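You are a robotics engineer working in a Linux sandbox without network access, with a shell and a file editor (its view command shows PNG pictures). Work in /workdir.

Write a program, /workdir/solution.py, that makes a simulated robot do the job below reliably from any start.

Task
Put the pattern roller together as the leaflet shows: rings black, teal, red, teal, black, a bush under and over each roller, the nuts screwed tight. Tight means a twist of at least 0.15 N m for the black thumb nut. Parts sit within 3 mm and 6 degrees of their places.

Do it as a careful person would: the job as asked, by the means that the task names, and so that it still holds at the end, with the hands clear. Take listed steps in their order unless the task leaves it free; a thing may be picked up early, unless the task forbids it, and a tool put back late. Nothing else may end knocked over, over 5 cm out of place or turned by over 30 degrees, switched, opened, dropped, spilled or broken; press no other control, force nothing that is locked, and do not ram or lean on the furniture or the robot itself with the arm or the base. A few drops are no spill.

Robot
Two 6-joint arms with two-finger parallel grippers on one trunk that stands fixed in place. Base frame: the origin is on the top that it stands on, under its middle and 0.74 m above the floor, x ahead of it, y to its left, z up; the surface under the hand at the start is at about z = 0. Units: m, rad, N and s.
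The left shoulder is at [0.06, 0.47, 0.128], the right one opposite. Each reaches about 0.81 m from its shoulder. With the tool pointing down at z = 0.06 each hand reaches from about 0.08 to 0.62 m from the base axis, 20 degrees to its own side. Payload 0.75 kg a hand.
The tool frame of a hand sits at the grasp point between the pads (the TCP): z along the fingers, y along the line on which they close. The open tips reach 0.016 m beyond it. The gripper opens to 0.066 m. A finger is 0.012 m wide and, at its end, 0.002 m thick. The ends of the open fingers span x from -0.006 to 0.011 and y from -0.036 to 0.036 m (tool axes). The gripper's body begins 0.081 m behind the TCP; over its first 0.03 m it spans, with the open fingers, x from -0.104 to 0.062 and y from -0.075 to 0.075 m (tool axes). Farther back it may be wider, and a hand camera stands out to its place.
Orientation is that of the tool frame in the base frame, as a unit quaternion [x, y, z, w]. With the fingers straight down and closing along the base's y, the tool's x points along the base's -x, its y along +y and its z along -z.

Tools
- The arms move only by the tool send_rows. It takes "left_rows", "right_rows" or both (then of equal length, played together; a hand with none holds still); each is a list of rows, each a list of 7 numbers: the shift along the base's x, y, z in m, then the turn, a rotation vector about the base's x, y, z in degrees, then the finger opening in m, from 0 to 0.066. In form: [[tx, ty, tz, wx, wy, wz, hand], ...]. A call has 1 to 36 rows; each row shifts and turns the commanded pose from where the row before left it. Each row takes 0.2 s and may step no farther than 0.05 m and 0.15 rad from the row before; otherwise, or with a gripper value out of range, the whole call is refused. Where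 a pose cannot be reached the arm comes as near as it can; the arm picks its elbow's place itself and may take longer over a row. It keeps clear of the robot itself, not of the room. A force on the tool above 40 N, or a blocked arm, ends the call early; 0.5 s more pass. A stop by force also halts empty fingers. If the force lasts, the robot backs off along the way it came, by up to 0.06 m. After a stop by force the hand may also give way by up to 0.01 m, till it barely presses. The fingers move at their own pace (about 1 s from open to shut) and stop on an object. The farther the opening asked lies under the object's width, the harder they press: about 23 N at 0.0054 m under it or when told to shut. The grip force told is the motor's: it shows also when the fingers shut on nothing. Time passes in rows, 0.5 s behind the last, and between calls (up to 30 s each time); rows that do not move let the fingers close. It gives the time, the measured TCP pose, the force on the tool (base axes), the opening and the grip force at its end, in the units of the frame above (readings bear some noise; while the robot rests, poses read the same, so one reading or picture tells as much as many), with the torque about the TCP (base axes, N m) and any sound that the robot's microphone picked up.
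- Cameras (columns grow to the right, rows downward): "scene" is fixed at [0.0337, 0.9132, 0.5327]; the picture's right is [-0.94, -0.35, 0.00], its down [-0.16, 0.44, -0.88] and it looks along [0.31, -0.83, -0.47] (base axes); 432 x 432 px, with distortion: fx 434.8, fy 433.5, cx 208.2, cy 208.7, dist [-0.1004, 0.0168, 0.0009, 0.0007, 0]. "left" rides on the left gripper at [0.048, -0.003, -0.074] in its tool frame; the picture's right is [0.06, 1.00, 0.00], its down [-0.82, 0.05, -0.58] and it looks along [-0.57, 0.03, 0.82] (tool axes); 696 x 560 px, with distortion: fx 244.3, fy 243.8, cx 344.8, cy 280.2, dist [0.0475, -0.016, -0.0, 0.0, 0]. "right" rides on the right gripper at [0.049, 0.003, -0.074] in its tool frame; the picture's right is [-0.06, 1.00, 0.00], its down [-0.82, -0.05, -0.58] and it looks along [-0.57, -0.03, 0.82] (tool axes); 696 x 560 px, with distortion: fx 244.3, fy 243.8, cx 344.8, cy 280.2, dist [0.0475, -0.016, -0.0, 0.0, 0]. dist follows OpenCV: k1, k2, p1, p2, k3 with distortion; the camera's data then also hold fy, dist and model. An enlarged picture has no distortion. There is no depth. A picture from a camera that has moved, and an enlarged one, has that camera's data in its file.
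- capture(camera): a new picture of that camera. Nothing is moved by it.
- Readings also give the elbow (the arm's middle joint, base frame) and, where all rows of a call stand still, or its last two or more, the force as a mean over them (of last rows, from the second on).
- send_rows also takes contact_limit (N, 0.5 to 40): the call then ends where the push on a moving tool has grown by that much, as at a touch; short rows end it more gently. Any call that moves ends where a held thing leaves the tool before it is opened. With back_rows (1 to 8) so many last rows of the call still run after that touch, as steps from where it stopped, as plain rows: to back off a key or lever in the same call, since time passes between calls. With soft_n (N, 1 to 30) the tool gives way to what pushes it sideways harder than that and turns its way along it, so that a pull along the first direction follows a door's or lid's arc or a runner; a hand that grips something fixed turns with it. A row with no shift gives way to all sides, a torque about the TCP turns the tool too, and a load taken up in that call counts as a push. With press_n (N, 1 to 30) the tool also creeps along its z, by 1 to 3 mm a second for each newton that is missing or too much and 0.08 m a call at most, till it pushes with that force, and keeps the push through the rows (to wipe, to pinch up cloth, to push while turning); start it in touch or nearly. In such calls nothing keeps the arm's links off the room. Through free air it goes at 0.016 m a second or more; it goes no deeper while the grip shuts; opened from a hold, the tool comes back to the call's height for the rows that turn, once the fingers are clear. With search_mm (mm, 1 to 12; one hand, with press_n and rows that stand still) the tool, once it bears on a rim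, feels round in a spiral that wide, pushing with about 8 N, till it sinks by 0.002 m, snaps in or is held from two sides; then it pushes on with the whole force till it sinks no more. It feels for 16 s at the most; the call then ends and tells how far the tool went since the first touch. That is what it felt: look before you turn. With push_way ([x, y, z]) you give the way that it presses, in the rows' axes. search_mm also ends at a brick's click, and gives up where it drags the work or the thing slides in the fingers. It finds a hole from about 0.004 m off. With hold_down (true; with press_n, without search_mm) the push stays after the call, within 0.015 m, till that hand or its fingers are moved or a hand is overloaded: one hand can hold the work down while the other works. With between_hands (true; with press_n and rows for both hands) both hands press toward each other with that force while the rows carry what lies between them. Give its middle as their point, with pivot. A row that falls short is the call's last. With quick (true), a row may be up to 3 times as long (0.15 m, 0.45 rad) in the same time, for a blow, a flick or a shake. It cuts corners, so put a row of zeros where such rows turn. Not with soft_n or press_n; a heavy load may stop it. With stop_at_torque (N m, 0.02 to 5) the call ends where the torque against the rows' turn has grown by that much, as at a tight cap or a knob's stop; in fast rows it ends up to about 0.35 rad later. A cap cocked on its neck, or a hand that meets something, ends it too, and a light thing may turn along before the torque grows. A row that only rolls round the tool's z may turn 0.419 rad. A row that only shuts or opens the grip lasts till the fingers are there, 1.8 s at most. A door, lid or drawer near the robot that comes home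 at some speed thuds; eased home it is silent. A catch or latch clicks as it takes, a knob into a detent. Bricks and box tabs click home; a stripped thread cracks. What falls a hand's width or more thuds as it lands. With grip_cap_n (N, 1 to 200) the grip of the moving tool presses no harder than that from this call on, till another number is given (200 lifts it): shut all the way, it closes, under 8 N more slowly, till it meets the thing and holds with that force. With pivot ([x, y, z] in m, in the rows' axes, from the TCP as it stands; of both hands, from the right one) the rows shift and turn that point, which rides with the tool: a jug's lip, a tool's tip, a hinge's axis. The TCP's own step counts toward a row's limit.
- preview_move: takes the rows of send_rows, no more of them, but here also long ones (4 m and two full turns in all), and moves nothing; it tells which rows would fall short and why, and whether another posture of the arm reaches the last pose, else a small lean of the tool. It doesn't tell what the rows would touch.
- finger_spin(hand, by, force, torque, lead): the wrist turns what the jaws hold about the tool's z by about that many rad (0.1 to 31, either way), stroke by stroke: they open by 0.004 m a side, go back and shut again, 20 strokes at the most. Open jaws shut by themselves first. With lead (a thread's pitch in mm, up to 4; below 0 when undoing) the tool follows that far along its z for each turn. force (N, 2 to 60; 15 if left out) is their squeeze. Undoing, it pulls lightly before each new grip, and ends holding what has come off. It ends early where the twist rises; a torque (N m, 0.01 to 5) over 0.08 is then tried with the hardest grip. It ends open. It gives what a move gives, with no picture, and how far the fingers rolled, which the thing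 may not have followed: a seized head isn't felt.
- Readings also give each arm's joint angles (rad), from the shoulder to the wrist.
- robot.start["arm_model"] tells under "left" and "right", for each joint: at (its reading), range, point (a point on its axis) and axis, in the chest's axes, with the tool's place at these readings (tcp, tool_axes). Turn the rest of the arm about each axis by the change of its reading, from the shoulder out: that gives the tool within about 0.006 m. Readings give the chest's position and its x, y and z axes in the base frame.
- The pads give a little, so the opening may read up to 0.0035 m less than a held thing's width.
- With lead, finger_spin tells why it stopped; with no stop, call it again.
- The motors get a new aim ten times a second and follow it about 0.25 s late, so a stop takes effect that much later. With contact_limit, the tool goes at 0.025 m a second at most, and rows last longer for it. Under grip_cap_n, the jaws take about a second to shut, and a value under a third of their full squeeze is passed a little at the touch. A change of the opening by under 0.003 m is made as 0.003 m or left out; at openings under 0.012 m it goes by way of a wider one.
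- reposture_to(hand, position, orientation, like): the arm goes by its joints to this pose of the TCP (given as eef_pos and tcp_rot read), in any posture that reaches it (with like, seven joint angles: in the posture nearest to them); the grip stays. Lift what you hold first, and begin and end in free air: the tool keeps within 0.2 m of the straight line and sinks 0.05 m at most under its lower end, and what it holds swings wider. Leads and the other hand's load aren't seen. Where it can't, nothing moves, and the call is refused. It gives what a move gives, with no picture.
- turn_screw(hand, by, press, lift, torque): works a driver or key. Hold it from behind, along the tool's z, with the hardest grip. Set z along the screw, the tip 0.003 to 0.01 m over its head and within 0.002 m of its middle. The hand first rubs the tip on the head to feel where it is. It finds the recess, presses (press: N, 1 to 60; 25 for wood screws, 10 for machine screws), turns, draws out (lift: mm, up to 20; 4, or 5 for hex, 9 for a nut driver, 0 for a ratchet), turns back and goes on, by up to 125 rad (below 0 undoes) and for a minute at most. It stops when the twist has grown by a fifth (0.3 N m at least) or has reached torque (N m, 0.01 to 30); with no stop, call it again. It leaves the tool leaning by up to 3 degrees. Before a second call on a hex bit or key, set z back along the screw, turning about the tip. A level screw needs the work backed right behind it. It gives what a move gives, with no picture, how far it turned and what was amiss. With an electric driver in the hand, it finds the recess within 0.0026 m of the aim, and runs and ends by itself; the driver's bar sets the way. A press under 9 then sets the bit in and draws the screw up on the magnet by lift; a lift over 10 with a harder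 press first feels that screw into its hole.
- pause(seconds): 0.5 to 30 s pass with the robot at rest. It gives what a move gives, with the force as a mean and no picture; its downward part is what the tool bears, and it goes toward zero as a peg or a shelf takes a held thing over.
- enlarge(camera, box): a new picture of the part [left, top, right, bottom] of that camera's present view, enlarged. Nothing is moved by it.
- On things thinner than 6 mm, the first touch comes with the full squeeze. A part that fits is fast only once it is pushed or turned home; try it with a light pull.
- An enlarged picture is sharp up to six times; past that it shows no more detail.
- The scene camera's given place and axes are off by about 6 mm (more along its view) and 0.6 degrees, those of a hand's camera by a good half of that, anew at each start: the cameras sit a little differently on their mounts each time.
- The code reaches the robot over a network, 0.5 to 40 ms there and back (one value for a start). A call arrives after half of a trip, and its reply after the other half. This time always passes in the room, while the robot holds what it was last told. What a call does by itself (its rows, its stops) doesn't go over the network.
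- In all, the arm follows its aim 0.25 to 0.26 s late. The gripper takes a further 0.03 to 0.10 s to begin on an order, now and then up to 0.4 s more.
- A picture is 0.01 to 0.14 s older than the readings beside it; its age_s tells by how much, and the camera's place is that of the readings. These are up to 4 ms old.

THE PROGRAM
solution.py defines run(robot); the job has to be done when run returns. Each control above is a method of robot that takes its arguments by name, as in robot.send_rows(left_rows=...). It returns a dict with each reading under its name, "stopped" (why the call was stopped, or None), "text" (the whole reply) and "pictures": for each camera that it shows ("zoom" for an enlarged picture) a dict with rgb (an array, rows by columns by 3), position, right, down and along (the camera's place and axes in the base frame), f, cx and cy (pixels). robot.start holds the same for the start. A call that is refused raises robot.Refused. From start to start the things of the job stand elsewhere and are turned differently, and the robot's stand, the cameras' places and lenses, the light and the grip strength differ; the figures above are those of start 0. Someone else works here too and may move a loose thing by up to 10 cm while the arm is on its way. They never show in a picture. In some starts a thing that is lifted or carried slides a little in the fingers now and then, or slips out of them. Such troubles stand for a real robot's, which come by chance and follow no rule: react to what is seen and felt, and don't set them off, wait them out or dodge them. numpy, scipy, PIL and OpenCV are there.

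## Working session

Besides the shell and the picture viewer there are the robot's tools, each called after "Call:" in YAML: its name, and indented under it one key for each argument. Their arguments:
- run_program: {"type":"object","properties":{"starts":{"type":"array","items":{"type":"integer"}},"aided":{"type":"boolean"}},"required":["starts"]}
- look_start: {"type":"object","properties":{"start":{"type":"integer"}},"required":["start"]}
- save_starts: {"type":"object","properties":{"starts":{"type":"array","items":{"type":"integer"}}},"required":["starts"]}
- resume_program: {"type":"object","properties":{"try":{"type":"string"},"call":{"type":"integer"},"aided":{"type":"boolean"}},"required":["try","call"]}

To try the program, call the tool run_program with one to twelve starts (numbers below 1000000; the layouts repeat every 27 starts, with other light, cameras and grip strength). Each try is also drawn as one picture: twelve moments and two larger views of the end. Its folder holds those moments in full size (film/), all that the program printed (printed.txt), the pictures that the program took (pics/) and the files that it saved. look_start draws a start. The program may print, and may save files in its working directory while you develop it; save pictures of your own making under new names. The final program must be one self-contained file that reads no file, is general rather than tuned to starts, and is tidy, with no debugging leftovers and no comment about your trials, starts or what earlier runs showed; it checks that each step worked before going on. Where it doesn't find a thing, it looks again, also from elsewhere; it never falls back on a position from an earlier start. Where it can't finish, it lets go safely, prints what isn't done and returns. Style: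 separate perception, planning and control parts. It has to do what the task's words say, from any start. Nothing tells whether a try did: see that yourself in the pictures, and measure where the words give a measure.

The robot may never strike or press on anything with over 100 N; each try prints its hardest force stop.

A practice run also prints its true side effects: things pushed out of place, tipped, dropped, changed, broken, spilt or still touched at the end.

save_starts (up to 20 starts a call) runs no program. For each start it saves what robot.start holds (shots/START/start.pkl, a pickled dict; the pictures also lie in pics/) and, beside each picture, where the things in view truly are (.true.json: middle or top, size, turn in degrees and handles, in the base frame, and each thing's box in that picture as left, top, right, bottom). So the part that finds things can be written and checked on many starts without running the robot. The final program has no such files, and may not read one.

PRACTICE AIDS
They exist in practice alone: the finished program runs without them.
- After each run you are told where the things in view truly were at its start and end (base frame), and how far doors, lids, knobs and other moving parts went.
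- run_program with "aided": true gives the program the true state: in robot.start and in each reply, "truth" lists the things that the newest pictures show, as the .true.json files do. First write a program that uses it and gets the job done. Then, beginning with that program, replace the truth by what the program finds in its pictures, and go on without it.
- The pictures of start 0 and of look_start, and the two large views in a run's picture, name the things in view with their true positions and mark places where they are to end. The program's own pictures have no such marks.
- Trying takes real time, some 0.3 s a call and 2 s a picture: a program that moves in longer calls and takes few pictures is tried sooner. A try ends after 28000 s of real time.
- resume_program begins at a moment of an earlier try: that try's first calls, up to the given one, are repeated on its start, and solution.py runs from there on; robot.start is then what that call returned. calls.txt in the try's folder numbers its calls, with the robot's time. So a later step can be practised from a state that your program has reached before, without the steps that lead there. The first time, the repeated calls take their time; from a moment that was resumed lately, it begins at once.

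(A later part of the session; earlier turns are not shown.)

```bash
cd /workdir; sed -n 528,680p src/60_job.py; cat src/35_parts.py
```

```text
    def leave_nut(self, hand):
        hand.grip(NUT_OPENING)
        hand.slide(shifted(hand.model.tool(hand.wish), ABOVE_NUT))

    def return_to_nut(self, hand, part):
        """Brings the open fingers over a nut that is on its stud. Returns the middle of its seat."""
        foot = part.place - NUT.height / 2 * EZ
        poses = [pose(foot + FINGERTIPS + ABOVE_NUT + 10 * MM * EZ, R @ DOWN) for R in BEARINGS]
        postures = [q for q in map(hand.model.solve, poses) if q is not None]
        if not postures:
            raise Trouble(f"the {hand.side} hand can't reach the nut")
        self.travel(hand, min(postures, key=lambda q: abs(q[5] + WRIST_END)), NUT_OPENING)
        self.look_round(hand)
        if part in self.tightened:
            return self.tightened[part][1]
        view = self.look(hand, part.points, finest=NUT.finest)
        fit = fit_part([view], NUT, shifted(part.T, 4 * MM * EZ), 3 * MM, self.scene.screens(view, part), tip=0.05)
        note("nut again", round(fit.score, 2), fit.count, gap(part.T, fit.T)[:3] / MM)
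        if worth(fit) > 0.35:
            return foot + (fit.T[:3, 3] - part.place) * (0.5, 0.5, 0)
        self.give_up_on(part)
        raise Trouble("the thumb nut isn't on its stud")

    def grip_nut(self, hand, tips, inset):
        """From above a nut, grips it with the fingertips at this point, and so far toward the pads' middle from the wrist's axis."""
        R = hand.model.tool(hand.wish)[:3, :3]
        T = pose(tips + FINGERTIPS - inset * R[:, 0], swing(R[:, 2], -EZ) @ R)
        hand.settle(shifted(T, ABOVE_NUT), 1.2 * MM)
        hand.slide(T)
        short = hand.tool[2, 3] - T[2, 3]
        if abs(short) > 1.5 * MM:
            hand.slide(shifted(T, -0.8 * np.clip(short, -5 * MM, 5 * MM) * EZ))
        note("at nut", 0, short / MM, (apply(hand.tool, FINGERTIPS) - tips) / MM)
        return abs(hand.grip(0) - NUT.width) < 6 * MM

    def turn_nut(self, hand, twists, free_step):
        """One stroke, in steps that are short where the nut resists. Adds the twists felt, and tells whether they show it tight."""
        while hand.wish[5] < WRIST_END:
            step = free_step if free_step > WRIST_END or max(twists[-2:]) < 0.5 * TIGHT else 0.1
            try:
                twists.append(hand.roll(min(WRIST_END, hand.wish[5] + step)) - np.median(hand.idle_twists))
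            except Trouble:
                if max(twists[-10:]) > 1.65 * TIGHT:
                    return True
                raise
            if np.mean(sorted(twists[-10:])[-3:]) > 1.65 * TIGHT or np.median(twists[-20:]) > 1.3 * TIGHT:
                return True
        return False

    def tighten(self, hand, part, foot, quick_strokes):
        """Turns a nut stroke by stroke till it is tight. The twist doesn't count where the fingertips may rub on the plate."""
        twists, (step, inset) = [0.0] * 20, (0.15, 2.5 * MM) if part in self.tightened else (0.4, 0.6 * MM)
        for stroke in range(12):
            hand.idle_twists.append(hand.roll(-WRIST_END))
            quick_strokes *= twists[-1] < 0.8 * TIGHT
            try:
                if not self.grip_nut(hand, foot + (7 + max(0, quick_strokes - stroke)) * MM * EZ, inset):
                    raise Trouble("the fingers missed the thumb nut")
                if self.turn_nut(hand, twists, 2 * WRIST_END if stroke < quick_strokes else step):
                    if apply(hand.tool, FINGERTIPS)[2] > foot[2] + 4 * MM:
                        part.felt_on, self.tightened[part] = True, (hand, foot)
                        return
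                    twists += [0.0] * 20
            finally:
                note("turned", stroke, np.median(hand.idle_twists), (np.array(twists[20:][-14:]) * 100).astype(int), hand.wish[5], hand.width / MM, (apply(hand.tool, FINGERTIPS) - foot) / MM)
                self.leave_nut(hand)
        raise Trouble("the thumb nut doesn't get tight")

    def persist(self, task, action):
        """Repeats an action till it works out."""
        self.failed = []
        while len(self.failed) < 12:
            try:
                return action()
            except Trouble as trouble:
                print(f"{task}: {trouble}")
                self.failed.append(self.worker)
                self.recover()
        raise Trouble(f"one step kept failing ({task})")

    def mount(self, seat, shape, count):
        """Puts a part on its seat as the one after so many others, going on from where an earlier attempt ended."""
        if len(self.scene.mounted) == count:
            if not self.holder():
                self.fetch(shape, seat)
            self.worker = self.holder()
            if shape is NUT:
                foot = self.start_nut(self.worker, seat)
                self.tighten(self.worker, self.scene.mounted[-1], foot, quick_strokes=3)
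            else:
                self.thread_on(self.worker, seat)
        elif shape is NUT:
            self.tighten_again(self.worker, self.scene.mounted[-1])
        self.check_seated(self.worker, self.scene.mounted[-1])

    def tighten_again(self, hand, part):
        self.tighten(hand, part, self.return_to_nut(hand, part), quick_strokes=0)

    def do_step(self, shape, stud, bottom):
        seat, count = stud_seat(shape, stud, bottom), len(self.scene.mounted)
        self.persist(f"{shape.name}, {STUD_NAMES[stud]}", lambda: self.mount(seat, shape, count))

    def go_over_nuts(self):
        """Tightening a nut may ease those before it, so these are tried once more."""
        for part, (hand, _) in list(self.tightened.items())[:-1]:
            note("== again", part.place / MM)
            self.persist("going over the nuts", lambda: self.tighten_again(hand, part))

    def recover(self):
        """Notes a part that has left the fingers, and sets one down that has failed twice as it is held."""
        hand = self.holder()
        if hand and not hand.has_load:
            self.note_lost(hand.load.shape, hand.tool[:3, 3])
            hand.load = None
        elif hand:
            hand.load.failures += 1
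            if hand.load.failures > 1:
                with contextlib.suppress(Trouble):
                    self.set_aside(hand)

    def do(self, steps):
        for step in steps:
            note("==", step[0].name, STUD_NAMES[step[1]])
            self.do_step(*step)
            self.steps_done += 1

    def withdraw(self):
        """Sets down what is still held, and takes both hands clear."""
        for hand in sorted(self.hands, key=lambda hand: hand in self.parked):
            for action in (self.set_aside,) * bool(hand.load and hand.has_load) + (self.park,):
                try:
                    action(hand)
                except Trouble as trouble:
                    print(f"Withdrawing the {hand.side} hand: {trouble}")


def run(robot):
    job = Job(robot)
    try:
        job.get_bearings()
        job.clear_round_cage()
        job.do(STEPS)
        job.go_over_nuts()
        print("The pattern roller is assembled.")
    except Trouble as trouble:
        missing = ", ".join(f"{shape.name} ({STUD_NAMES[stud]})" for shape, stud, _ in STEPS[job.steps_done:])
        print(f"Stopped because {trouble}. Not done: {missing or 'the last check of the nuts'}.")
    job.withdraw()


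# ======================================================================================
# Perception: where the parts are
# ======================================================================================

# The board's hue, and those of the parts beside it
WOOD_HUE = (0.12, -0.19)
HUES = {DARK: (-0.07, 0.14), WHITE: (-0.06, 0.1), TEAL: (-0.84, 0.07), RED: (0.72, 0), YELLOW: (0.09, -0.49), BLUE: (-0.41, 0.56)}
PAD, MIDDLE = np.array([3, 0, 11]) * MM, np.zeros(3)


class Part:
    """A part as last seen. Its merit tells how well the pictures bore it out; tried lists the tool poses of failed grips."""

    def __init__(self, shape, T, merit=1.0):
        self.shape, self.T, self.merit, self.failures, self.tried = shape, T, merit, 0, []
        self.felt_on = False

    @property
    def place(self):
        return self.T[:3, 3]

    @property
    def solids(self):
        return [Placed(solid, self.T) for solid in self.shape.hull]

    @property
    def points(self):
        return apply(self.T, self.shape.corners[::5])


def tilt_of(shape, T):
    """How far a part is from standing the right way up."""
    tilt = angle(T[:3, 2], EZ)
    return min(tilt, math.pi - tilt) if shape.reversible else tilt


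def ground(X):
    """The height of the board or the table under these points."""
    return np.where((np.abs(X[..., :2] - BOARD.centre[:2]) < BOARD.half[:2]).all(-1), BOARD_TOP, 0.0)


def resting(shape, place, R):
    """The pose of a part that rests at this place in this attitude."""
    corners = shape.corners @ R.T
    return pose((*place[:2], (ground(corners + place) - corners[:, 2]).max()), R)


def leaning(bearing, tilt):
    return about_z(bearing) @ about_y(tilt * DEG)


def attitudes(shape, place, count):
    """The ways in which a part may rest at a place, with so many bearings for those that have one."""
    bearings = np.linspace(0, 2 * math.pi, count, endpoint=False)
    if shape is HANDLE:
        tilts = (17, 35, 52) if HANDLE_PEG.distance(place * (1, 1, 0.5)) < 0.1 else (17,)
        poses = [turn(tilt * DEG * EX) for tilt in tilts] + [about_y(math.pi / 2)]
        return ([about_z(k * 20 * DEG) @ R for k in range(18) for R in poses]
                + [about_z(k * math.pi / 2) for k in range(4) if HANDLE_PEG.distance(place * (1, 1, 0.5)) < 0.02])
    if shape is PLATE:
        return [about_z(k * 15 * DEG) for k in range(12)]
    found = [np.eye(3)]
    beyond = np.abs(place[:2] - BOARD.centre[:2]) - BOARD.half[:2]
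    if abs(beyond.max()) < shape.width / 2:
        outward = np.sign(place[:2] - BOARD.centre[:2]) * (beyond == beyond.max())
        found.append(leaning(math.atan2(outward[1], outward[0]), 25 if shape.width > 0.04 else 50))
    found += [leaning(bearing / 2, 90) for bearing in bearings[::2]] if shape.reversible else [
        leaning(bearing, tilt) for bearing in bearings for tilt in (90, 142)]
    return found


def blobs(view, cue, size, fewest=40):
    """Pixels at the middle of patches that have about this width and height and stand out in a colour."""
    level = view.log @ np.float32(cue)
    least, most = 0.45 * min(size[0] * size[1], size[0] ** 2), 1.5 * size[0] * math.hypot(*size)
    found = []
    for threshold in np.arange(*np.percentile(level[view.free > 0], (2, 99.99)), 0.07):
        _, _, stats, middles = cv2.connectedComponentsWithStats((level > threshold).astype(np.uint8) & view.free, connectivity=4)
        middles, stats = middles[1:][stats[1:, 4] > fewest], stats[1:][stats[1:, 4] > fewest]
        if len(stats):
            X = view.on_level(middles, BOARD_TOP + min(size[1] / 2, 0.04))
            depth = (X - view.eye) @ view.T[:3, 2]
            scale = depth / view.focal[0] * np.sqrt(depth / np.linalg.norm(X - view.eye, axis=1))
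            area, length = stats[:, 4] * scale ** 2, stats[:, 2:4].max(1) * scale
            fits = (least < area) & (area < most) & (length < 1.7 * math.hypot(*size)) & (WORK_AREA.distance(X) < 0)
            for uv, pixels in zip(middles[fits], stats[fits, 4]):
                same = next((group for group in found if norm(group[-1] - uv) < 0.25 * math.sqrt(pixels)), None)
                found.append([uv]) if same is None else same.append(uv)
    return [np.median(group, axis=0) for group in found if len(group) > 1]


def candidates(view, shape):
    """Pixels that may show a part's middle. A nut on the table stands out by its tint; of a bush on a burnt-out board, only the bore shows."""
    found = blobs(view, shape.cue, (shape.width, 0.146 if shape is PLATE else shape.height))
    if shape is NUT:
        found += [uv for uv in blobs(view, SLATE, (NUT.width, NUT.height)) if all(norm(uv - other) > 3 for other in found)]
    board = board_colour(view)
    if shape.pale and board is not None and board.max() > BURNT:
        bores = blobs(view, DARK, (2 * shape.bore, 1.5 * shape.bore), 10)
        found += [view.project(view.on_level(uv, BOARD_TOP + shape.height) - shape.height / 2 * EZ) for uv in bores]
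    return found


def board_colour(view):
    spots = [(x, y, 1) for x in np.linspace(-0.9, 0.9, 11) for y in np.linspace(-0.95, 0.95, 27)]
    uv = view.project(BOARD.centre + BOARD.half * spots)
    uv = uv[view.shows(uv)]
    return np.median(view.sample(uv[None])[0], axis=0) if len(uv) > 4 else None


def hue(colour):
    """Log red and log blue over log green."""
    return colour[[0, 2]] - colour[1]


def has_hue(view, uv, shape):
    """Whether the patch round a pixel could have a part's hue."""
    board = board_colour(view)
    if board is None:
        return True
    reference, doubt = (WOOD_HUE, 0.22) if board.max() > BURNT else (hue(board), 0.12)
    radius = 0.33 * shape.width / view.pixel_size(view.on_level(uv, BOARD_TOP))
    seen = hue(np.median(view.sample(uv + revolved([(radius, 0)], 12)[None, :, :2])[0], axis=0)) - reference
    return norm(seen - HUES[shape.cue]) < min(norm(seen - other) for other in HUES.values()) + doubt


def reaches_within(view, place, doubt):
    """Search widths in pixels for a part that may be this far off."""
    blur = doubt / view.pixel_size(place)
    return [r for r in (40, 24, 13, 7) if r < 1.4 * blur] + [4, 3]


def fit_rims(views, shape, T, prior, reaches, screens=(), pivot=None):
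    """Like fit_shape. Close up, one rim may be taken for another, so the part is also tried nearer and farther."""
    first = fit_shape(views, shape, T, prior, reaches, screens, pivot=pivot)
    if views[0].pixel_size(T[:3, 3]) > 0.5 * MM or first.score < 0.2:
        return first
    hub = first.T[:3, 3] if pivot is None else apply(first.T @ inverse(T), pivot)
    sight = np.r_[hub - views[0].eye, 0, 0, 0]
    easiest = np.linalg.solve(first.information + prior, sight)
    easiest *= (sight @ sight) / (sight @ easiest)
    starts = [T] + [nudged(first.T, share * easiest, hub) for share in (-0.045, -0.022, 0.022, 0.045)]
    fits = [first] + [fit_shape(views, shape, start, prior, [5, 3], screens, T, pivot) for start in starts]
    return max(fits, key=lambda fit: fit.score - 8 * norm(fit.T[:3, 3] - T[:3, 3]))


def as_seen(shape, T):
    """How a part looks in this pose: where the light falls on it, a black one is no darker than the table."""
    return ON_TABLE.get(shape, shape) if T[2, 3] < BOARD_TOP + 6 * MM else shape


def fit_part(views, shape, T, doubt, screens, rise=None, tip=0.15):
    """Refines the pose of a part that may be off by doubt sideways, by rise in height and by tip in attitude."""
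    prior = spread((doubt, doubt, rise or doubt), (tip, tip, 0.15))
    return fit_rims(views, as_seen(shape, T), T, prior, reaches_within(views[0], T[:3, 3], doubt), screens)


def fit_nearby(view, shape, T, screens):
    """The pose of a resting part that is expected at T. Other edges may draw the fit, so a poor one is begun from all round as well."""
    fits = [fit_part([view], shape, T, 2.5 * MM, screens, 1 * MM, tip=0.02)]
    if fits[0].score < 0.7:
        fits += [fit_part([view], shape, shifted(T, way), 2 * MM, screens, 1 * MM, tip=0.02) for way in revolved([(3 * MM, 0)], 6)]
    return max(fits, key=lambda fit: worth(fit) - 20 * norm(fit.T[:3, 3] - T[:3, 3]))


def worth(fit):
    return fit.score * min(1.0, fit.count / 16)


def merit_of(fit):
    """Like worth, but low where the support is all on one side, as it is at a straight edge."""
    return (0.65 * fit.score + 0.45 * fit.weakest) * min(1.0, fit.count / 16)


def is_stranded(shape, T):
    """Whether a loose part is a nut up on the cage."""
    return shape is NUT and T[2, 3] > PLATE_TOP


def room_under(shape, T):
    """How far a loose part in this pose is from what could bear it."""
    return min(floor.distance(apply(T, shape.corners)).min() for floor in ([CAGE_ROOF] if is_stranded(shape, T) else FLOORS))


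def is_at_rest(shape, T, slack=5 * MM):
    """Whether a part in this pose would be borne, and clear of the leaflet."""
    corners, room = apply(T, shape.corners), room_under(shape, T)
    borne = corners[:, 2].min() < slack + 2 * MM or BOARD.distance(corners.mean(0) * (1, 1, 0)) < 3 * MM
    return borne and -slack < room < (18 * MM if shape is PLATE else slack + 2 * MM) and LEAFLET.distance(corners).min() > -2 * slack


def above_ground(shape, T, eye):
    """A pose moved up its sight line as far as the part seemed sunk into what bears it."""
    sunk = max(0.0, -room_under(shape, T))
    return shifted(T, sunk * (eye - T[:3, 3]) / (eye - T[:3, 3])[2])


def placings(view, shape, uv, count, point):
    """The poses in which a resting part would have this point of it at a pixel."""
    for R in attitudes(shape, view.on_level(uv, BOARD_TOP + shape.height / 2), count):
        for level in (BOARD_TOP, 0.0, PLATE_STORE[2] - PLATE.height / 2)[:2 + (shape is PLATE)]:
            T = pose(view.on_level(uv, level - ((shape.corners - point) @ R.T)[:, 2].min()) - R @ point, R)
            if is_at_rest(shape, T, 8 * MM) and (level <= BOARD_TOP or norm(T[:3, 3] - PLATE_STORE) < 0.04):
                yield T


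def fit_any_attitude(view, shape, uv, screens, count, doubt, point=MIDDLE):
    """The best fits of a resting part of which a point shows at a pixel."""
    prior = spread((doubt, doubt, 2 * MM), 0.15)
    rough = [(T, fit_shape([view], as_seen(shape, T), T, prior, reaches_within(view, T[:3, 3], doubt)[:2], screens))
             for T in placings(view, shape, uv, count, point)]
    rough.sort(key=lambda pair: -worth(pair[1]))
    fits = [fit_shape([view], as_seen(shape, T), fit.T, prior, [5, 3], screens, T) for T, fit in rough[:8]]
    return sorted((fit for fit in fits if is_at_rest(shape, fit.T)), key=lambda fit: -worth(fit))


def likeliest_poses(views, shape, guesses, screens):
    """Fits of a resting part to the last view, from these guesses and from any attitude, scored by all the views."""
    *earlier, view = views
    fits = [fit_part([view], shape, T, 2 * MM if earlier else 4 * MM, screens) for T in guesses]
    if shape not in (HANDLE, PLATE):
        fits += fit_any_attitude(view, shape, view.project(fits[0].T[:3, 3]), screens, 12, 6 * MM)[:4]
    scored = []
    for fit in fits:
        if is_at_rest(shape, fit.T):
            scores = [fit.score] + [fit_part([other], shape, fit.T, 2 * MM, screens, tip=0.04).score for other in earlier]
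            scored.append(fit._replace(score=float(np.mean(scores))))
    return sorted(scored, key=lambda fit: -worth(fit))


def fit_held(view, shape, held):
    """Refines the pose of a held part in the tool frame. Edges behind it may draw the fit away, so one that strays is begun anew."""
    local = copy.copy(view)
    local.T, local.trust_cues = view.hand.model.mount, shape is not BUSH
    if shape in RINGS:
        shape = Squeezed(shape, held[1, :3], np.clip((1 - view.opening / shape.width) / 2, 0, 0.05))
    prior = spread((2 * MM, 0.7 * MM, 2 * MM), (0.06, 0.12, 0.06))
    fits = [fit_rims([local], shape, held, prior, reaches_within(local, held[:3, 3], 4 * MM), pivot=PAD)]
    if norm(fits[0].T[:3, 3] - held[:3, 3]) > 3 * MM:
        ways = revolved([(1 * MM, 0), (2.2 * MM, 0)], 6)[:, [0, 2, 1]]
        fits += [fit_shape([local], shape, shifted(held, way), prior, [7, 4, 3], (), held, PAD) for way in ways]
    return max(fits, key=lambda fit: worth(fit) - 30 * norm(fit.T[:3, 3] - held[:3, 3]))


def nut_offset(view, foot, stud, nuts):
    """How far a view shows the foot of a held nut beside its stud, by the side plate and the nuts that are on it already."""
    bare = [y for y in (END_ROD, MIDDLE_ROD, POST) if y != stud and all(abs(place[1] - y) > 0.01 for place in nuts)]
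    tip, sight = np.array([0, stud, TIP]), (view.eye - foot) / (view.eye - foot)[2]
    fits = [fit_shape([view], CageTop(nuts, bare), pose(foot - tip - 0.7 * MM * EZ), spread(3 * MM, 0.01), reaches, view.screens, pivot=foot)
            for reaches in ([13, 7, 4, 3], [5, 4, 3])]
    misses = [(fit.score, foot - apply(fit.T, tip)) for fit in fits]
    score, offset = max(((score, norm(miss - miss[2] * sight)) for score, miss in misses), key=lambda pair: pair[0] - 15 * pair[1])
    note("offset", round(score, 2), offset / MM, [(round(fit.score, 2), (foot - apply(fit.T, tip)) / MM) for fit in fits])
    return offset if score > 0.3 else None


class Scene:
    """The map of the parts: the loose ones, and those that are on the cage."""

    TRUSTED, BEYOND_DOUBT = 0.44, 0.5

    def __init__(self):
        self.loose, self.mounted = [], []

    def solids(self, without=None):
        return FIXTURES + POSTS + [solid for part in self.loose + self.mounted if part is not without for solid in part.solids]

    def screens(self, view=None, without=None, bench=True):
        """What may hide a thing from a camera."""
        parts = [part for part in self.loose + self.mounted if part is not without and part.merit > 0]
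        fixed = [LEAFLET, *((JIG, *POSTS) if bench else ())]
        return [*fixed, *(solid for part in parts for solid in part.solids), *(view.screens if view else ())]

    def trusted(self, shape):
        return sorted((part for part in self.loose if part.shape is shape and part.merit >= self.TRUSTED), key=lambda part: -part.merit)

    def lacking(self, shape, held=()):
        return KIT[shape] - len(self.trusted(shape)) - sum(part.shape is shape for part in [*self.mounted, *held])

    def review(self, view):
        """Stops trusting the parts that a view should show well and doesn't. Black ones on the table are too faint for that."""
        for part in [part for part in self.loose if as_seen(part.shape, part.T) is part.shape]:
            if part.merit > 0 and norm(part.place - view.eye) < 0.3 and view.shows(view.project(part.points), 10).mean() > 0.9:
                screens = self.screens(view, part)
                if hidden(view.eye, part.points, screens).mean() < 0.1:
                    if fit_part([view], part.shape, part.T, 5 * MM, screens).score < 0.3:
                        part.merit = 0.0

    def discover(self, shape, views, others=(), held=()):
        """Adds the parts of a shape that are lacking, or may have been moved, where they show in these views and the others."""
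        found = []
        for view in views:
            screens = self.screens(view)
            leads = [(uv, MIDDLE) for uv in candidates(view, shape) if has_hue(view, uv, shape)]
            if shape is HANDLE and len(views) == 1 and self.lacking(shape, held) > 0:
                leads += [(uv, HANDLE.GRIP_MIDDLE) for uv in blobs(view, YELLOW, HANDLE.GRIP_SIZE)]
            for uv, point in leads:
                place = view.on_level(uv, BOARD_TOP + min(shape.height / 2, 0.02))
                known = any(part.merit > 0.7 and norm(view.project(part.place) - uv) * view.pixel_size(place) < shape.width / 2 for part in found)
                if not known and norm(place - view.eye) < 0.5 and not hidden(view.eye, place[None], screens)[0]:
                    fits = fit_any_attitude(view, shape, uv, screens, 4, 9 * MM if shape in (FOAM, HANDLE, PLATE) else 4 * MM, point)
                    readings = [self.confirm(Part(shape, fit.T), view, [*views, *others]) for fit in fits[:4] if merit_of(fit) > 0.36]
                    found += sorted(readings, key=lambda part: part.merit)[-1:]
        for part in sorted(found, key=lambda part: -part.merit):
            moved = part.merit >= self.BEYOND_DOUBT and any(norm(part.place - other.place) < 0.125 for other in self.trusted(shape))
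            if (moved or (part.merit >= self.TRUSTED and self.lacking(shape, held) > 0)) and not any(
                    solid.distance(part.place) < 0.2 * shape.width for solid in self.screens(views[0]) + FIXTURES * (shape in (NUT, BUSH))):
                self.loose.append(part)

    def discover_stranded(self, view):
        """Adds a nut that stands on the side plate beside the studs."""
        places = [(x, y, PLATE_TOP + NUT.height / 2) for x in (-0.012, 0, 0.012) for y in np.arange(-0.066, 0.07, 0.012)]
        nuts, screens = [part for part in self.loose + self.mounted if part.shape is NUT], self.screens(view)
        fits = [fit_part([view], NUT, pose(place), 5 * MM, screens, 1.5 * MM, tip=0.03) for place in places]
        fits = [fit for fit in fits if is_at_rest(NUT, fit.T) and all(norm(fit.T[:3, 3] - nut.place) > 0.7 * NUT.width for nut in nuts)]
        best = max(fits, key=merit_of, default=None)
        note("stranded", best and (round(merit_of(best), 2), best.count, best.T[:3, 3] / MM))
        if best and merit_of(best) >= self.TRUSTED:
            self.loose.append(Part(NUT, best.T, merit_of(best)))

    def confirm(self, part, source, views):
        """Fits a part to the view that it was found in and the nearest others that should show it, and sets its merit."""
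        views = [view for view in views if view is not source and norm(part.place - view.eye) < 0.5
                 and view.shows(view.project(part.points)).mean() > 0.8 and hidden(view.eye, part.points, self.screens(view)).mean() < 0.3]
        views = [source] + sorted(views, key=lambda view: view.pixel_size(part.place))[:3]
        fit = fit_part(views, part.shape, part.T, 5 * MM, self.screens(), 3 * MM, 0.1)
        part.T, part.merit = fit.T, merit_of(fit) * is_at_rest(part.shape, fit.T, 8 * MM) * (1.0 if len(views) > 1 else 0.8)
        return part

    def tidy(self, held=()):
        """Forgets the lost parts of the kinds that are all found again."""
        self.loose = [part for part in self.loose if part.merit > 0 or self.lacking(part.shape, held) > 0]
```

```bash
cd /workdir; cat src/00_head.py src/25_shapes.py
```

```text
"""Assembles the pattern roller: bushes, rings, foam roller, handle, side plate and thumb nuts."""
import os

os.environ.setdefault("OPENBLAS_NUM_THREADS", "1")

import contextlib
import copy
import functools
import itertools
import math
from collections import namedtuple

import cv2
import numpy as np
from scipy.spatial.transform import Rotation

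cv2.setNumThreads(1)

MM = 0.001
DEG = math.pi / 180
EX, EY, EZ = np.eye(3)


class Trouble(Exception):
    """A step did not work out."""


# ======================================================================================
# Geometry
# ======================================================================================

def unit(v):
    v = np.asarray(v, float)
    return v / np.maximum(np.linalg.norm(v, axis=-1, keepdims=True), 1e-12)


def norm(v):
    return float(np.linalg.norm(v))


def cross(a, b):
    return np.array([a[1] * b[2] - a[2] * b[1], a[2] * b[0] - a[0] * b[2], a[0] * b[1] - a[1] * b[0]])


def skew(v):
    return np.array([[0, -v[2], v[1]], [v[2], 0, -v[0]], [-v[1], v[0], 0]])


def turn(v):
    """Rotation matrix of a rotation vector."""
    return cv2.Rodrigues(np.asarray(v, float))[0]


def turn_vector(R):
    """Rotation vector of a rotation matrix."""
    v = np.array([R[2, 1] - R[1, 2], R[0, 2] - R[2, 0], R[1, 0] - R[0, 1]]) / 2
    sine, cosine = norm(v), (np.trace(R) - 1) / 2
    if cosine < -0.99:
        return Rotation.from_matrix(R).as_rotvec()
    return v if sine < 1e-9 else v * math.atan2(sine, cosine) / sine


def angle(a, b):
    return math.atan2(norm(cross(a, b)), float(np.dot(a, b)))


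def swing(a, b):
    """Shortest rotation that takes direction a to direction b."""
    axis = cross(a, b)
    if norm(axis) < 1e-9:
        axis = cross(a, EX if abs(unit(a)[0]) < 0.9 else EY)
    return turn(unit(axis) * angle(a, b))


def pose(p=(0, 0, 0), R=None):
    T = np.eye(4)
    T[:3, 3] = p
    if R is not None:
        T[:3, :3] = R
    return T


def inverse(T):
    return pose(-T[:3, :3].T @ T[:3, 3], T[:3, :3].T)


def apply(T, X):
    return np.asarray(X, float) @ T[:3, :3].T + T[:3, 3]


def shifted(T, d):
    return pose(T[:3, 3] + d, T[:3, :3])


def nudged(T, x, pivot=None):
    """T shifted by x[:3] and turned by x[3:] about the pivot, both in the outer frame's axes."""
    pivot = T[:3, 3] if pivot is None else pivot
    R = turn(x[3:])
    return pose(R @ (T[:3, 3] - pivot) + pivot + x[:3], R @ T[:3, :3])


def gap(A, B):
    """Shift and turn that take pose A to pose B."""
    return np.r_[B[:3, 3] - A[:3, 3], turn_vector(B[:3, :3] @ A[:3, :3].T)]


def spread(shift, rotation):
    """Information matrix of a pose known to within these deviations."""
    return np.diag(1 / np.r_[np.broadcast_to(shift, 3), np.broadcast_to(rotation, 3)] ** 2)


class Cylinder:
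    """Solid cylinder along z."""

    def __init__(self, radius, z0, z1, x=0.0, y=0.0):
        self.radius, self.half = radius, (z1 - z0) / 2
        self.centre, self.reach = np.array([x, y, (z0 + z1) / 2]), math.hypot(radius, self.half)

    def distance(self, X):
        d = X - self.centre
        a, b = np.hypot(d[..., 0], d[..., 1]) - self.radius, np.abs(d[..., 2]) - self.half
        return np.hypot(np.maximum(a, 0), np.maximum(b, 0)) + np.minimum(np.maximum(a, b), 0)

    def blocks(self, eye, X, grow):
        """Which of the sight lines from the eye to the points X pass through it."""
        o, d = eye - self.centre, X - eye
        a = d[:, 0] ** 2 + d[:, 1] ** 2 + 1e-15
        b = (d[:, 0] * o[0] + d[:, 1] * o[1]) / a
        disc = b * b - (o[0] ** 2 + o[1] ** 2 - (self.radius + grow) ** 2) / a
        root = np.sqrt(np.maximum(disc, 0))
        dz = np.where(np.abs(d[:, 2]) < 1e-12, 1e-12, d[:, 2])
        t0, t1 = (-self.half - grow - o[2]) / dz, (self.half + grow - o[2]) / dz
        enter, leave = np.maximum(-b - root, np.minimum(t0, t1)), np.minimum(-b + root, np.maximum(t0, t1))
        return (disc > 0) & (np.maximum(enter, 0) < np.minimum(leave, 1))

    def surface(self, step):
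        a = np.linspace(0, 2 * math.pi, max(6, int(2 * math.pi * self.radius / step)), endpoint=False)
        rim = np.c_[np.cos(a), np.sin(a), 0 * a] * self.radius
        levels = np.linspace(-self.half, self.half, 2 + int(2 * self.half / step))
        return np.vstack([rim + z * EZ for z in levels] + [EZ * self.half, -EZ * self.half]) + self.centre


class Box:
    def __init__(self, low, high):
        self.centre, self.half = np.add(high, low) / 2, np.subtract(high, low) / 2
        self.reach = norm(self.half)

    def distance(self, X):
        d = np.abs(X - self.centre) - self.half
        return np.linalg.norm(np.maximum(d, 0), axis=-1) + np.minimum(d.max(-1), 0)

    def blocks(self, eye, X, grow):
        o, d = eye - self.centre, X - eye
        d = np.where(np.abs(d) < 1e-12, 1e-12, d)
        t0, t1 = (-self.half - grow - o) / d, (self.half + grow - o) / d
        return np.maximum(np.minimum(t0, t1).max(1), 0) < np.minimum(np.maximum(t0, t1).min(1), 1)

    def surface(self, step):
        axes = [np.linspace(-h, h, 2 + int(2 * h / step)) for h in self.half]
        X = np.stack(np.meshgrid(*axes), -1).reshape(-1, 3)
        return X[(np.abs(X) > self.half - 1e-9).any(1)] + self.centre


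class Placed:
    """A solid with a pose of its own."""

    def __init__(self, solid, T):
        self.solid, self.T, self.back = solid, T, inverse(T)
        self.centre, self.reach = apply(T, solid.centre), solid.reach

    def distance(self, X):
        return self.solid.distance(apply(self.back, X))

    def blocks(self, eye, X, grow):
        return self.solid.blocks(apply(self.back, eye), apply(self.back, X), grow)

    def surface(self, step):
        return apply(self.T, self.solid.surface(step))


def rod_between(a, b, radius):
    return Placed(Cylinder(radius, -radius, norm(b - a) + radius), pose(a, swing(EZ, b - a)))


# ======================================================================================
# Perception: what the things look like
# ======================================================================================
# The world frame has its origin on the table under the cage's middle rod, with y toward the end rod.
# A shape lists its edges as an eye sees them, a sample every so many pixels (spacing). The edges of a
# pale one may vanish in a burnt-out picture. A part is looked at with pixels no smaller than finest.

PITCH = 53.25 * MM
BOARD_TOP, JIG_TOP, CAGE_FLOOR, SHOULDER, PLATE_TOP, TIP = 14 * MM, 36 * MM, 41 * MM, 156 * MM, 161 * MM, 168 * MM
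END_ROD, MIDDLE_ROD, POST = PITCH, 0.0, -PITCH
BOARD = Box((-0.145, -0.44, -0.1), (0.185, 0.40, BOARD_TOP))
JIG = Box((-0.036, -0.09, BOARD_TOP), (0.036, 0.09, JIG_TOP))
SQUARE_POST = Box((-5.65 * MM, POST - 5.65 * MM, CAGE_FLOOR), (5.65 * MM, POST + 5.65 * MM, SHOULDER))
RODS = [Cylinder(4 * MM, CAGE_FLOOR, SHOULDER, 0, y) for y in (END_ROD, MIDDLE_ROD)]
STUDS = [Cylinder(3 * MM, SHOULDER, TIP, 0, y) for y in (END_ROD, MIDDLE_ROD, POST)]
POSTS = [SQUARE_POST, *RODS, *STUDS]
HANDLE_PEG = Box((-0.072, -0.2635, BOARD_TOP), (-0.058, -0.2495, 0.055))
FIXTURES = [JIG, Box((-0.02, -0.073, JIG_TOP), (0.02, 0.073, CAGE_FLOOR)), HANDLE_PEG,
            *[Box((0.096, y - 5 * MM, 0), (0.153, y + 5 * MM, 0.026)) for y in (-0.0345, 0.0345)]]
FLOORS = [Box((-0.6, -1.5, -0.5), (0.5, 1.5, 0)), BOARD]
CAGE_ROOF = Box((-0.02, -0.073, CAGE_FLOOR), (0.02, 0.073, PLATE_TOP))
LEAFLET = Placed(Box((0, -0.235, 0), (0.3, 0.215, 0.32)), pose((0.2, 0, 0), about_y(29.5 * DEG)))
SURROUNDINGS = [Box((0.39, -1.5, 0), (0.9, 1.5, 1)), Box((0.21, -0.235, 0), (0.5, 0.215, 0.02)), LEAFLET,
                Box((-0.025, -0.56, 0), (0.065, -0.506, 0.03)), Box((-0.3, -1.2, 0), (0.4, -0.56, 0.1)),
                Box((-0.3, 0.58, 0), (0.4, 1.2, 0.1))]
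PLATE_STORE = np.array([0.125, 0, 28.5 * MM])
WORK_AREA = Box((-0.26, -0.54, -1), (0.3, 0.54, 1))


def slab_outline(eye, z0, z1, cue, step):
    """Outline of a side plate that lies between two levels."""
    near, far = (z1, z0) if eye[2] > (z0 + z1) / 2 else (z0, z1)
    rows = stadium(PITCH, 19.8 * MM, near, cue, step)
    rows[((eye - rows[:, :3]) * rows[:, 6:9]).sum(1) > 0, 2] = far
    return rows


def stud_edges(eye, y, foot, step):
    """Edges of the part of a stud that stands out above a level."""
    bearing, half = facing(eye, 0, y, 3 * MM)
    return np.vstack([limbs(eye, 2.9 * MM, foot + 1 * MM, TIP - 1 * MM, ANY, step, 0, y), arc(np.array([0, y, TIP]), 2 * MM, ANY, step),
                      arc(np.array([0, y, TIP - 1 * MM]), 2.9 * MM, ANY, step, bearing + half, 2 * math.pi - 2 * half)])


class Bench:
    """The board with the jig and the cage in it."""

    spacing, contrast, pale = 7, 0.1, True
    solids = [JIG, SQUARE_POST, *RODS]

    def __init__(self, board=True, cage=True):
        self.board, self.cage = board, cage

    def edges(self, eye, step):
        rows = [slab_outline(eye, JIG_TOP + 1 * MM, CAGE_FLOOR, BLUE, 0.7 * step)]
        if self.board:
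            corners = [BOARD.centre + BOARD.half * (x, y, 1) for x, y in ((-1, -1), (1, -1), (1, 1), (-1, 1))]
            rows += [line(corners[i - 1], corners[i], out, LIGHT, 1.5 * step) for i, out in enumerate((-EX, -EY, EX, EY))]
        if self.cage:
            rows += [box_edges(eye, JIG, YELLOW, step, None), box_edges(eye, SQUARE_POST, ANY, step, None)]
            rows += [limbs(eye, 4 * MM, CAGE_FLOOR, SHOULDER, ANY, step, 0, y) for y in (END_ROD, MIDDLE_ROD)]
        return np.vstack(rows)


class Cage:
    """The cage seen from near by, with its studs."""

    spacing, contrast, pale = 7, 0.1, True
    solids = [SQUARE_POST, *RODS, *[Cylinder(2.8 * MM, SHOULDER, TIP - 1 * MM, 0, y) for y in (END_ROD, MIDDLE_ROD, POST)]]

    def edges(self, eye, step):
        rows = [slab_outline(eye, JIG_TOP + 1 * MM, CAGE_FLOOR, BLUE, 1.5 * step), box_edges(eye, SQUARE_POST, ANY, 2 * step, None)]
        rows += [limbs(eye, 4 * MM, CAGE_FLOOR, SHOULDER - 1 * MM, ANY, 2 * step, 0, y) for y in (END_ROD, MIDDLE_ROD)]
        return np.vstack(rows + [stud_edges(eye, y, SHOULDER, step / 2) for y in (END_ROD, MIDDLE_ROD, POST)])


class CageTop:
    """The side plate on the cage, with nuts at these places and these studs bare."""

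    spacing, contrast, pale = 2.5, 0.1, False

    def __init__(self, nuts, studs):
        self.nuts, self.studs = nuts, studs
        self.solids = [Placed(Cylinder(11 * MM, -10 * MM, 1 * MM), pose(place)) for place in nuts]

    def edges(self, eye, step):
        rows = [slab_outline(eye, SHOULDER, PLATE_TOP, BLUE, step)] + [stud_edges(eye, y, PLATE_TOP, step / 2) for y in self.studs]
        return np.vstack(rows + [NUT.edges(eye - place, step) + np.r_[place, np.zeros(9)] for place in self.nuts])


class Fingers:
    """The two fingers in the tool frame. Their corners are given as x, y beyond the pad, z in mm."""

    spacing, contrast, pale, solids = 5, 0.15, False, []
    TIP_NEAR, TIP_FAR, TIP_OUT = (8.15, -0.1, 16), (-1.74, -0.1, 16), (8.15, 1.6, 16)
    ROOT_FAR, ROOT_OUT = (-20.7, 5.17, -35), (16.1, 19.7, -25)
    BLADE = [TIP_NEAR, TIP_FAR, TIP_OUT, ROOT_OUT, ROOT_FAR, (-28, 7, -55), (16, 7, -45)]
    BASE = [ROOT_OUT, (19, 31, -36), (27, 33, -46), (28, 42, -66), (28, 7, -66), (-28, 7, -55), (-28, 7, -78), (-28, 42, -78)]

    def __init__(self, opening):
        self.opening = opening

    def corners(self, corners, side):
        return (np.array(corners) * MM + EY * self.opening / 2) * (1, side, 1)

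    def edges(self, eye, step):
        rows = []
        for side in (-1, 1):
            near, far, out, root_far, root_out = self.corners(
                [self.TIP_NEAR, self.TIP_FAR, self.TIP_OUT, self.ROOT_FAR, self.ROOT_OUT], side)
            rows += [line(0.9 * near + 0.1 * far, 0.9 * far + 0.1 * near, -side * EY, DARK, 1 * MM),
                     line(0.97 * far + 0.03 * root_far, root_far, -side * EY, DARK, 1.8 * MM),
                     line(0.95 * out + 0.05 * root_out, root_out, EX, DARK, 1.5 * MM)]
        return np.vstack(rows)

    def mask(self, view, tool):
        """Marks what the hand hides in a picture of its own camera."""
        rail = np.array([(x, y, z) for x in (-0.03, 0.033) for y in (-0.078, 0.078) for z in (-0.080, -0.11)])
        bodies = [self.corners(body, side) for body in (self.BLADE, self.BASE) for side in (-1, 1)]
        for corners in bodies + [rail]:
            mix = np.linspace(0, 1, 9)[:, None, None, None]
            X = apply(tool, (mix * corners[:, None] + (1 - mix) * corners[None]).reshape(-1, 3))
            X = X[(X - view.eye) @ view.T[:3, 2] > 4 * MM]
            if len(X) > 2:
                outline = cv2.convexHull(np.clip(view.project(X), -4000, 4000).astype(np.int32))
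                cv2.fillConvexPoly(view.free, outline, 0)
        view.free = cv2.erode(view.free, np.ones((3 + 2 * int(view.focal[0] / 160),) * 2, np.uint8))


class Round:
    """A cylindrical part with a bore along z. Like every part, it has its origin in the middle of the bore."""

    spacing, contrast, finest, bore, reversible = 4, 0.1, 0.17 * MM, 4.5 * MM, True

    def __init__(self, name, radius, height, cue, relief=0.0):
        self.name, self.cue, self.pale = name, cue, cue is WHITE
        self.radius, self.height, self.relief = radius * MM, height * MM, relief * MM
        self.width = 2 * (self.radius + self.relief)
        self.solids = [Cylinder(self.radius, -self.height / 2, self.height / 2)]
        self.hull = [Cylinder(self.width / 2, -self.height / 2, self.height / 2)]
        self.corners = revolved([(self.width / 2, -self.height / 2), (self.width / 2, self.height / 2)])

    def edges(self, eye, step):
        bearing, half = facing(eye, 0, 0, self.radius)
        rows = [] if self.relief else [limbs(eye, self.radius, -self.height / 2, self.height / 2, self.cue, step)]
        for way in (-1, 1):
            face = way * self.height / 2 * EZ
            if eye[2] * way > self.height / 2:
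                rows += [arc(face, self.radius, self.cue, step, bearing + half, 2 * math.pi - 2 * half),
                         arc(face, self.radius, ANY, step, bearing - half, 2 * half), arc(face, self.bore, ANY, step / 2)]
            elif half > 0.05:
                rows.append(arc(face, self.radius, self.cue, step * (3 if self.relief else 1), bearing - half, 2 * half))
                rows[-1][:, 8] = way
        return np.vstack(rows or [np.zeros((0, 12))])


class Ribbed(Round):
    """A ring with two ribs round it."""

    RIB = (1.7 * MM, 4.65 * MM)

    def __init__(self, *arguments, **options):
        super().__init__(*arguments, **options)
        profile = [(self.radius, self.height / 2), (self.width / 2, self.RIB[1])]
        self.outline = revolved([(radius, way * z) for radius, z in profile for way in (-1, 1)], 72)

    def edges(self, eye, step):
        way, (bearing, half) = math.copysign(1, eye[2]), facing(eye, 0, 0, self.radius)
        rows = [silhouette(eye, self.outline, ANY, step)]
        if abs(eye[2]) > self.height:
            face = way * self.height / 2 * EZ
            rows += [arc(face, self.bore, ANY, step / 2), arc(face, self.radius, self.cue, step, bearing + half, 2 * math.pi - 2 * half)]
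            rows += [arc(way * z * EZ, radius, cue, 2 * step, bearing - 0.7 * half, 1.4 * half)
                     for z, radius, cue in ((self.RIB[1], self.radius, DARK), (self.RIB[0], self.width / 2, LIGHT)) if half > 0.05]
        return np.vstack(rows)


class Squeezed:
    """A rubber ring between the fingers: thinner along a direction by a share, and thicker across it."""

    pale, solids = False, []

    def __init__(self, shape, direction, share):
        self.shape, self.spacing, self.contrast = shape, shape.spacing, shape.contrast
        self.warp = (1 + share / 2) * np.eye(3) - 1.5 * share * np.outer(direction, direction)

    def edges(self, eye, step):
        rows = self.shape.edges(np.linalg.solve(self.warp, eye), step)
        rows[:, :3] = rows[:, :3] @ self.warp
        return rows


class Nut:
    """A knurled base with a blind bore, under a conical cap."""

    name, cue, spacing, contrast, pale, finest, reversible = "thumb nut", DARK, 3, 0.1, False, 0.33 * MM, False
    height, width, bore = 20 * MM, 24.4 * MM, 3.25 * MM
    BASE = revolved(np.array([(10, -10), (11.7, -8.8), (11.7, 1.1), (10, 2.2), (6.8, 3.2)]) * MM)
    CAP = revolved(np.array([(6.8, 3.2), (8.5, 4.8), (6.4, 8.1), (0.1, 10)]) * MM)
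    corners = np.vstack([BASE, CAP])
    solids, hull = [], [Cylinder(12.2 * MM, -10 * MM, 2 * MM), Cylinder(8.5 * MM, 2 * MM, 10 * MM)]

    def __init__(self, outline=DARK):
        self.outline = outline

    def edges(self, eye, step):
        aside = unit(cross(EZ, eye)) * (11.7 + min(0.5, norm(unit(eye)[:2]))) * MM
        ridges = [side * aside + z * EZ for side in (-1, 1) for z in (-8.8 * MM, 1.1 * MM)]
        base, cap = silhouette(eye, np.vstack([self.BASE, ridges]), self.outline, step), silhouette(eye, self.CAP, self.outline, step)
        rows = [outside(base, cap), outside(cap, base)]
        if step < 1.3 * MM and unit(eye)[2] > 0.6:
            bearing = math.atan2(eye[1], eye[0])
            rows += [arc(z * MM * EZ, radius * MM, ANY, step, bearing - 1, 2) for radius, z in ((8.5, 4.8), (6.4, 8.1))]
        if eye[2] < -self.height:
            rows.append(arc(-self.height / 2 * EZ, self.bore, ANY, step / 2))
        return np.vstack(rows)


class Handle:
    """A square sleeve with a wooden grip along -y."""

    name, cue, spacing, contrast, pale, finest, reversible = "handle", DARK, 5, 0.1, False, 0.25 * MM, True
    height, width, bore = 115 * MM, 24 * MM, 6.85 * MM
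    SLEEVE = Box(np.array([-11.65, -11.65, -57.2]) * MM, np.array([11.65, 11.65, 57.2]) * MM)
    ALONG_GRIP = pose(R=turn(EX * math.pi / 2))
    GRIP = apply(ALONG_GRIP, revolved(np.array([(9, 30), (12.3, 38), (13.2, 60), (14.1, 85), (13.6, 110), (12.1, 130), (9, 134)]) * MM))
    solids = [SLEEVE, Placed(Cylinder(12 * MM, 38 * MM, 130 * MM), ALONG_GRIP), Placed(Cylinder(8.8 * MM, 0, 38 * MM), ALONG_GRIP)]
    hull = [SLEEVE, Placed(Cylinder(14 * MM, 34 * MM, 134 * MM), ALONG_GRIP), solids[2]]
    corners = np.vstack([SLEEVE.surface(1), GRIP])
    GRIP_MIDDLE, GRIP_SIZE = -80 * MM * EY, (27 * MM, 105 * MM)

    def __init__(self, outline=DARK):
        self.outline = outline

    def edges(self, eye, step):
        rows = [box_edges(eye, self.SLEEVE, self.outline, step, None), silhouette(eye, self.GRIP, YELLOW, step)]
        rows[1] = rows[1][rows[1][:, 1] < -33 * MM]
        if abs(eye[2]) > self.height / 2:
            rows.append(square(self.bore, math.copysign(self.SLEEVE.half[2], eye[2]), DARK, step))
        return np.vstack(rows)


class SidePlate:
    """A flat bar along y, with a hole for each stud."""

    name, cue, spacing, contrast, pale, finest, reversible = "side plate", BLUE, 5, 0.1, False, 0.2 * MM, True
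    height, width, bore = 5 * MM, 39.6 * MM, 3.7 * MM
    solids = hull = [Box((-width / 2, -PITCH, -height / 2), (width / 2, PITCH, height / 2)),
                     Cylinder(width / 2, -height / 2, height / 2, 0, PITCH), Cylinder(width / 2, -height / 2, height / 2, 0, -PITCH)]
    corners = np.vstack([solid.surface(5 * MM) for solid in hull[1:]])

    def edges(self, eye, step):
        face = math.copysign(self.height / 2, eye[2])
        holes = [arc(np.array([0, y, face]), self.bore, ANY, step / 2) for y in (-PITCH, 0, PITCH)]
        return np.vstack([slab_outline(eye, -self.height / 2, self.height / 2, BLUE, step), *holes])


BUSH, FOAM = Round("white bush", 11, 9, WHITE), Round("foam roller", 24.4, 96, YELLOW)
BLACK_RING = Ribbed("black ring", 25.7, 13, DARK, relief=1.35)
TEAL_RING, RED_RING = Round("teal ring", 26, 17, TEAL, relief=1.3), Round("red ring", 26, 36, RED, relief=1.3)
RINGS = (BLACK_RING, TEAL_RING, RED_RING)
NUT, HANDLE, PLATE = Nut(), Handle(), SidePlate()
ON_TABLE = {NUT: Nut(outline=ANY), HANDLE: Handle(outline=ANY)}
KIT = {FOAM: 1, RED_RING: 1, TEAL_RING: 2, PLATE: 1, HANDLE: 1, BLACK_RING: 2, BUSH: 4, NUT: 3}
```

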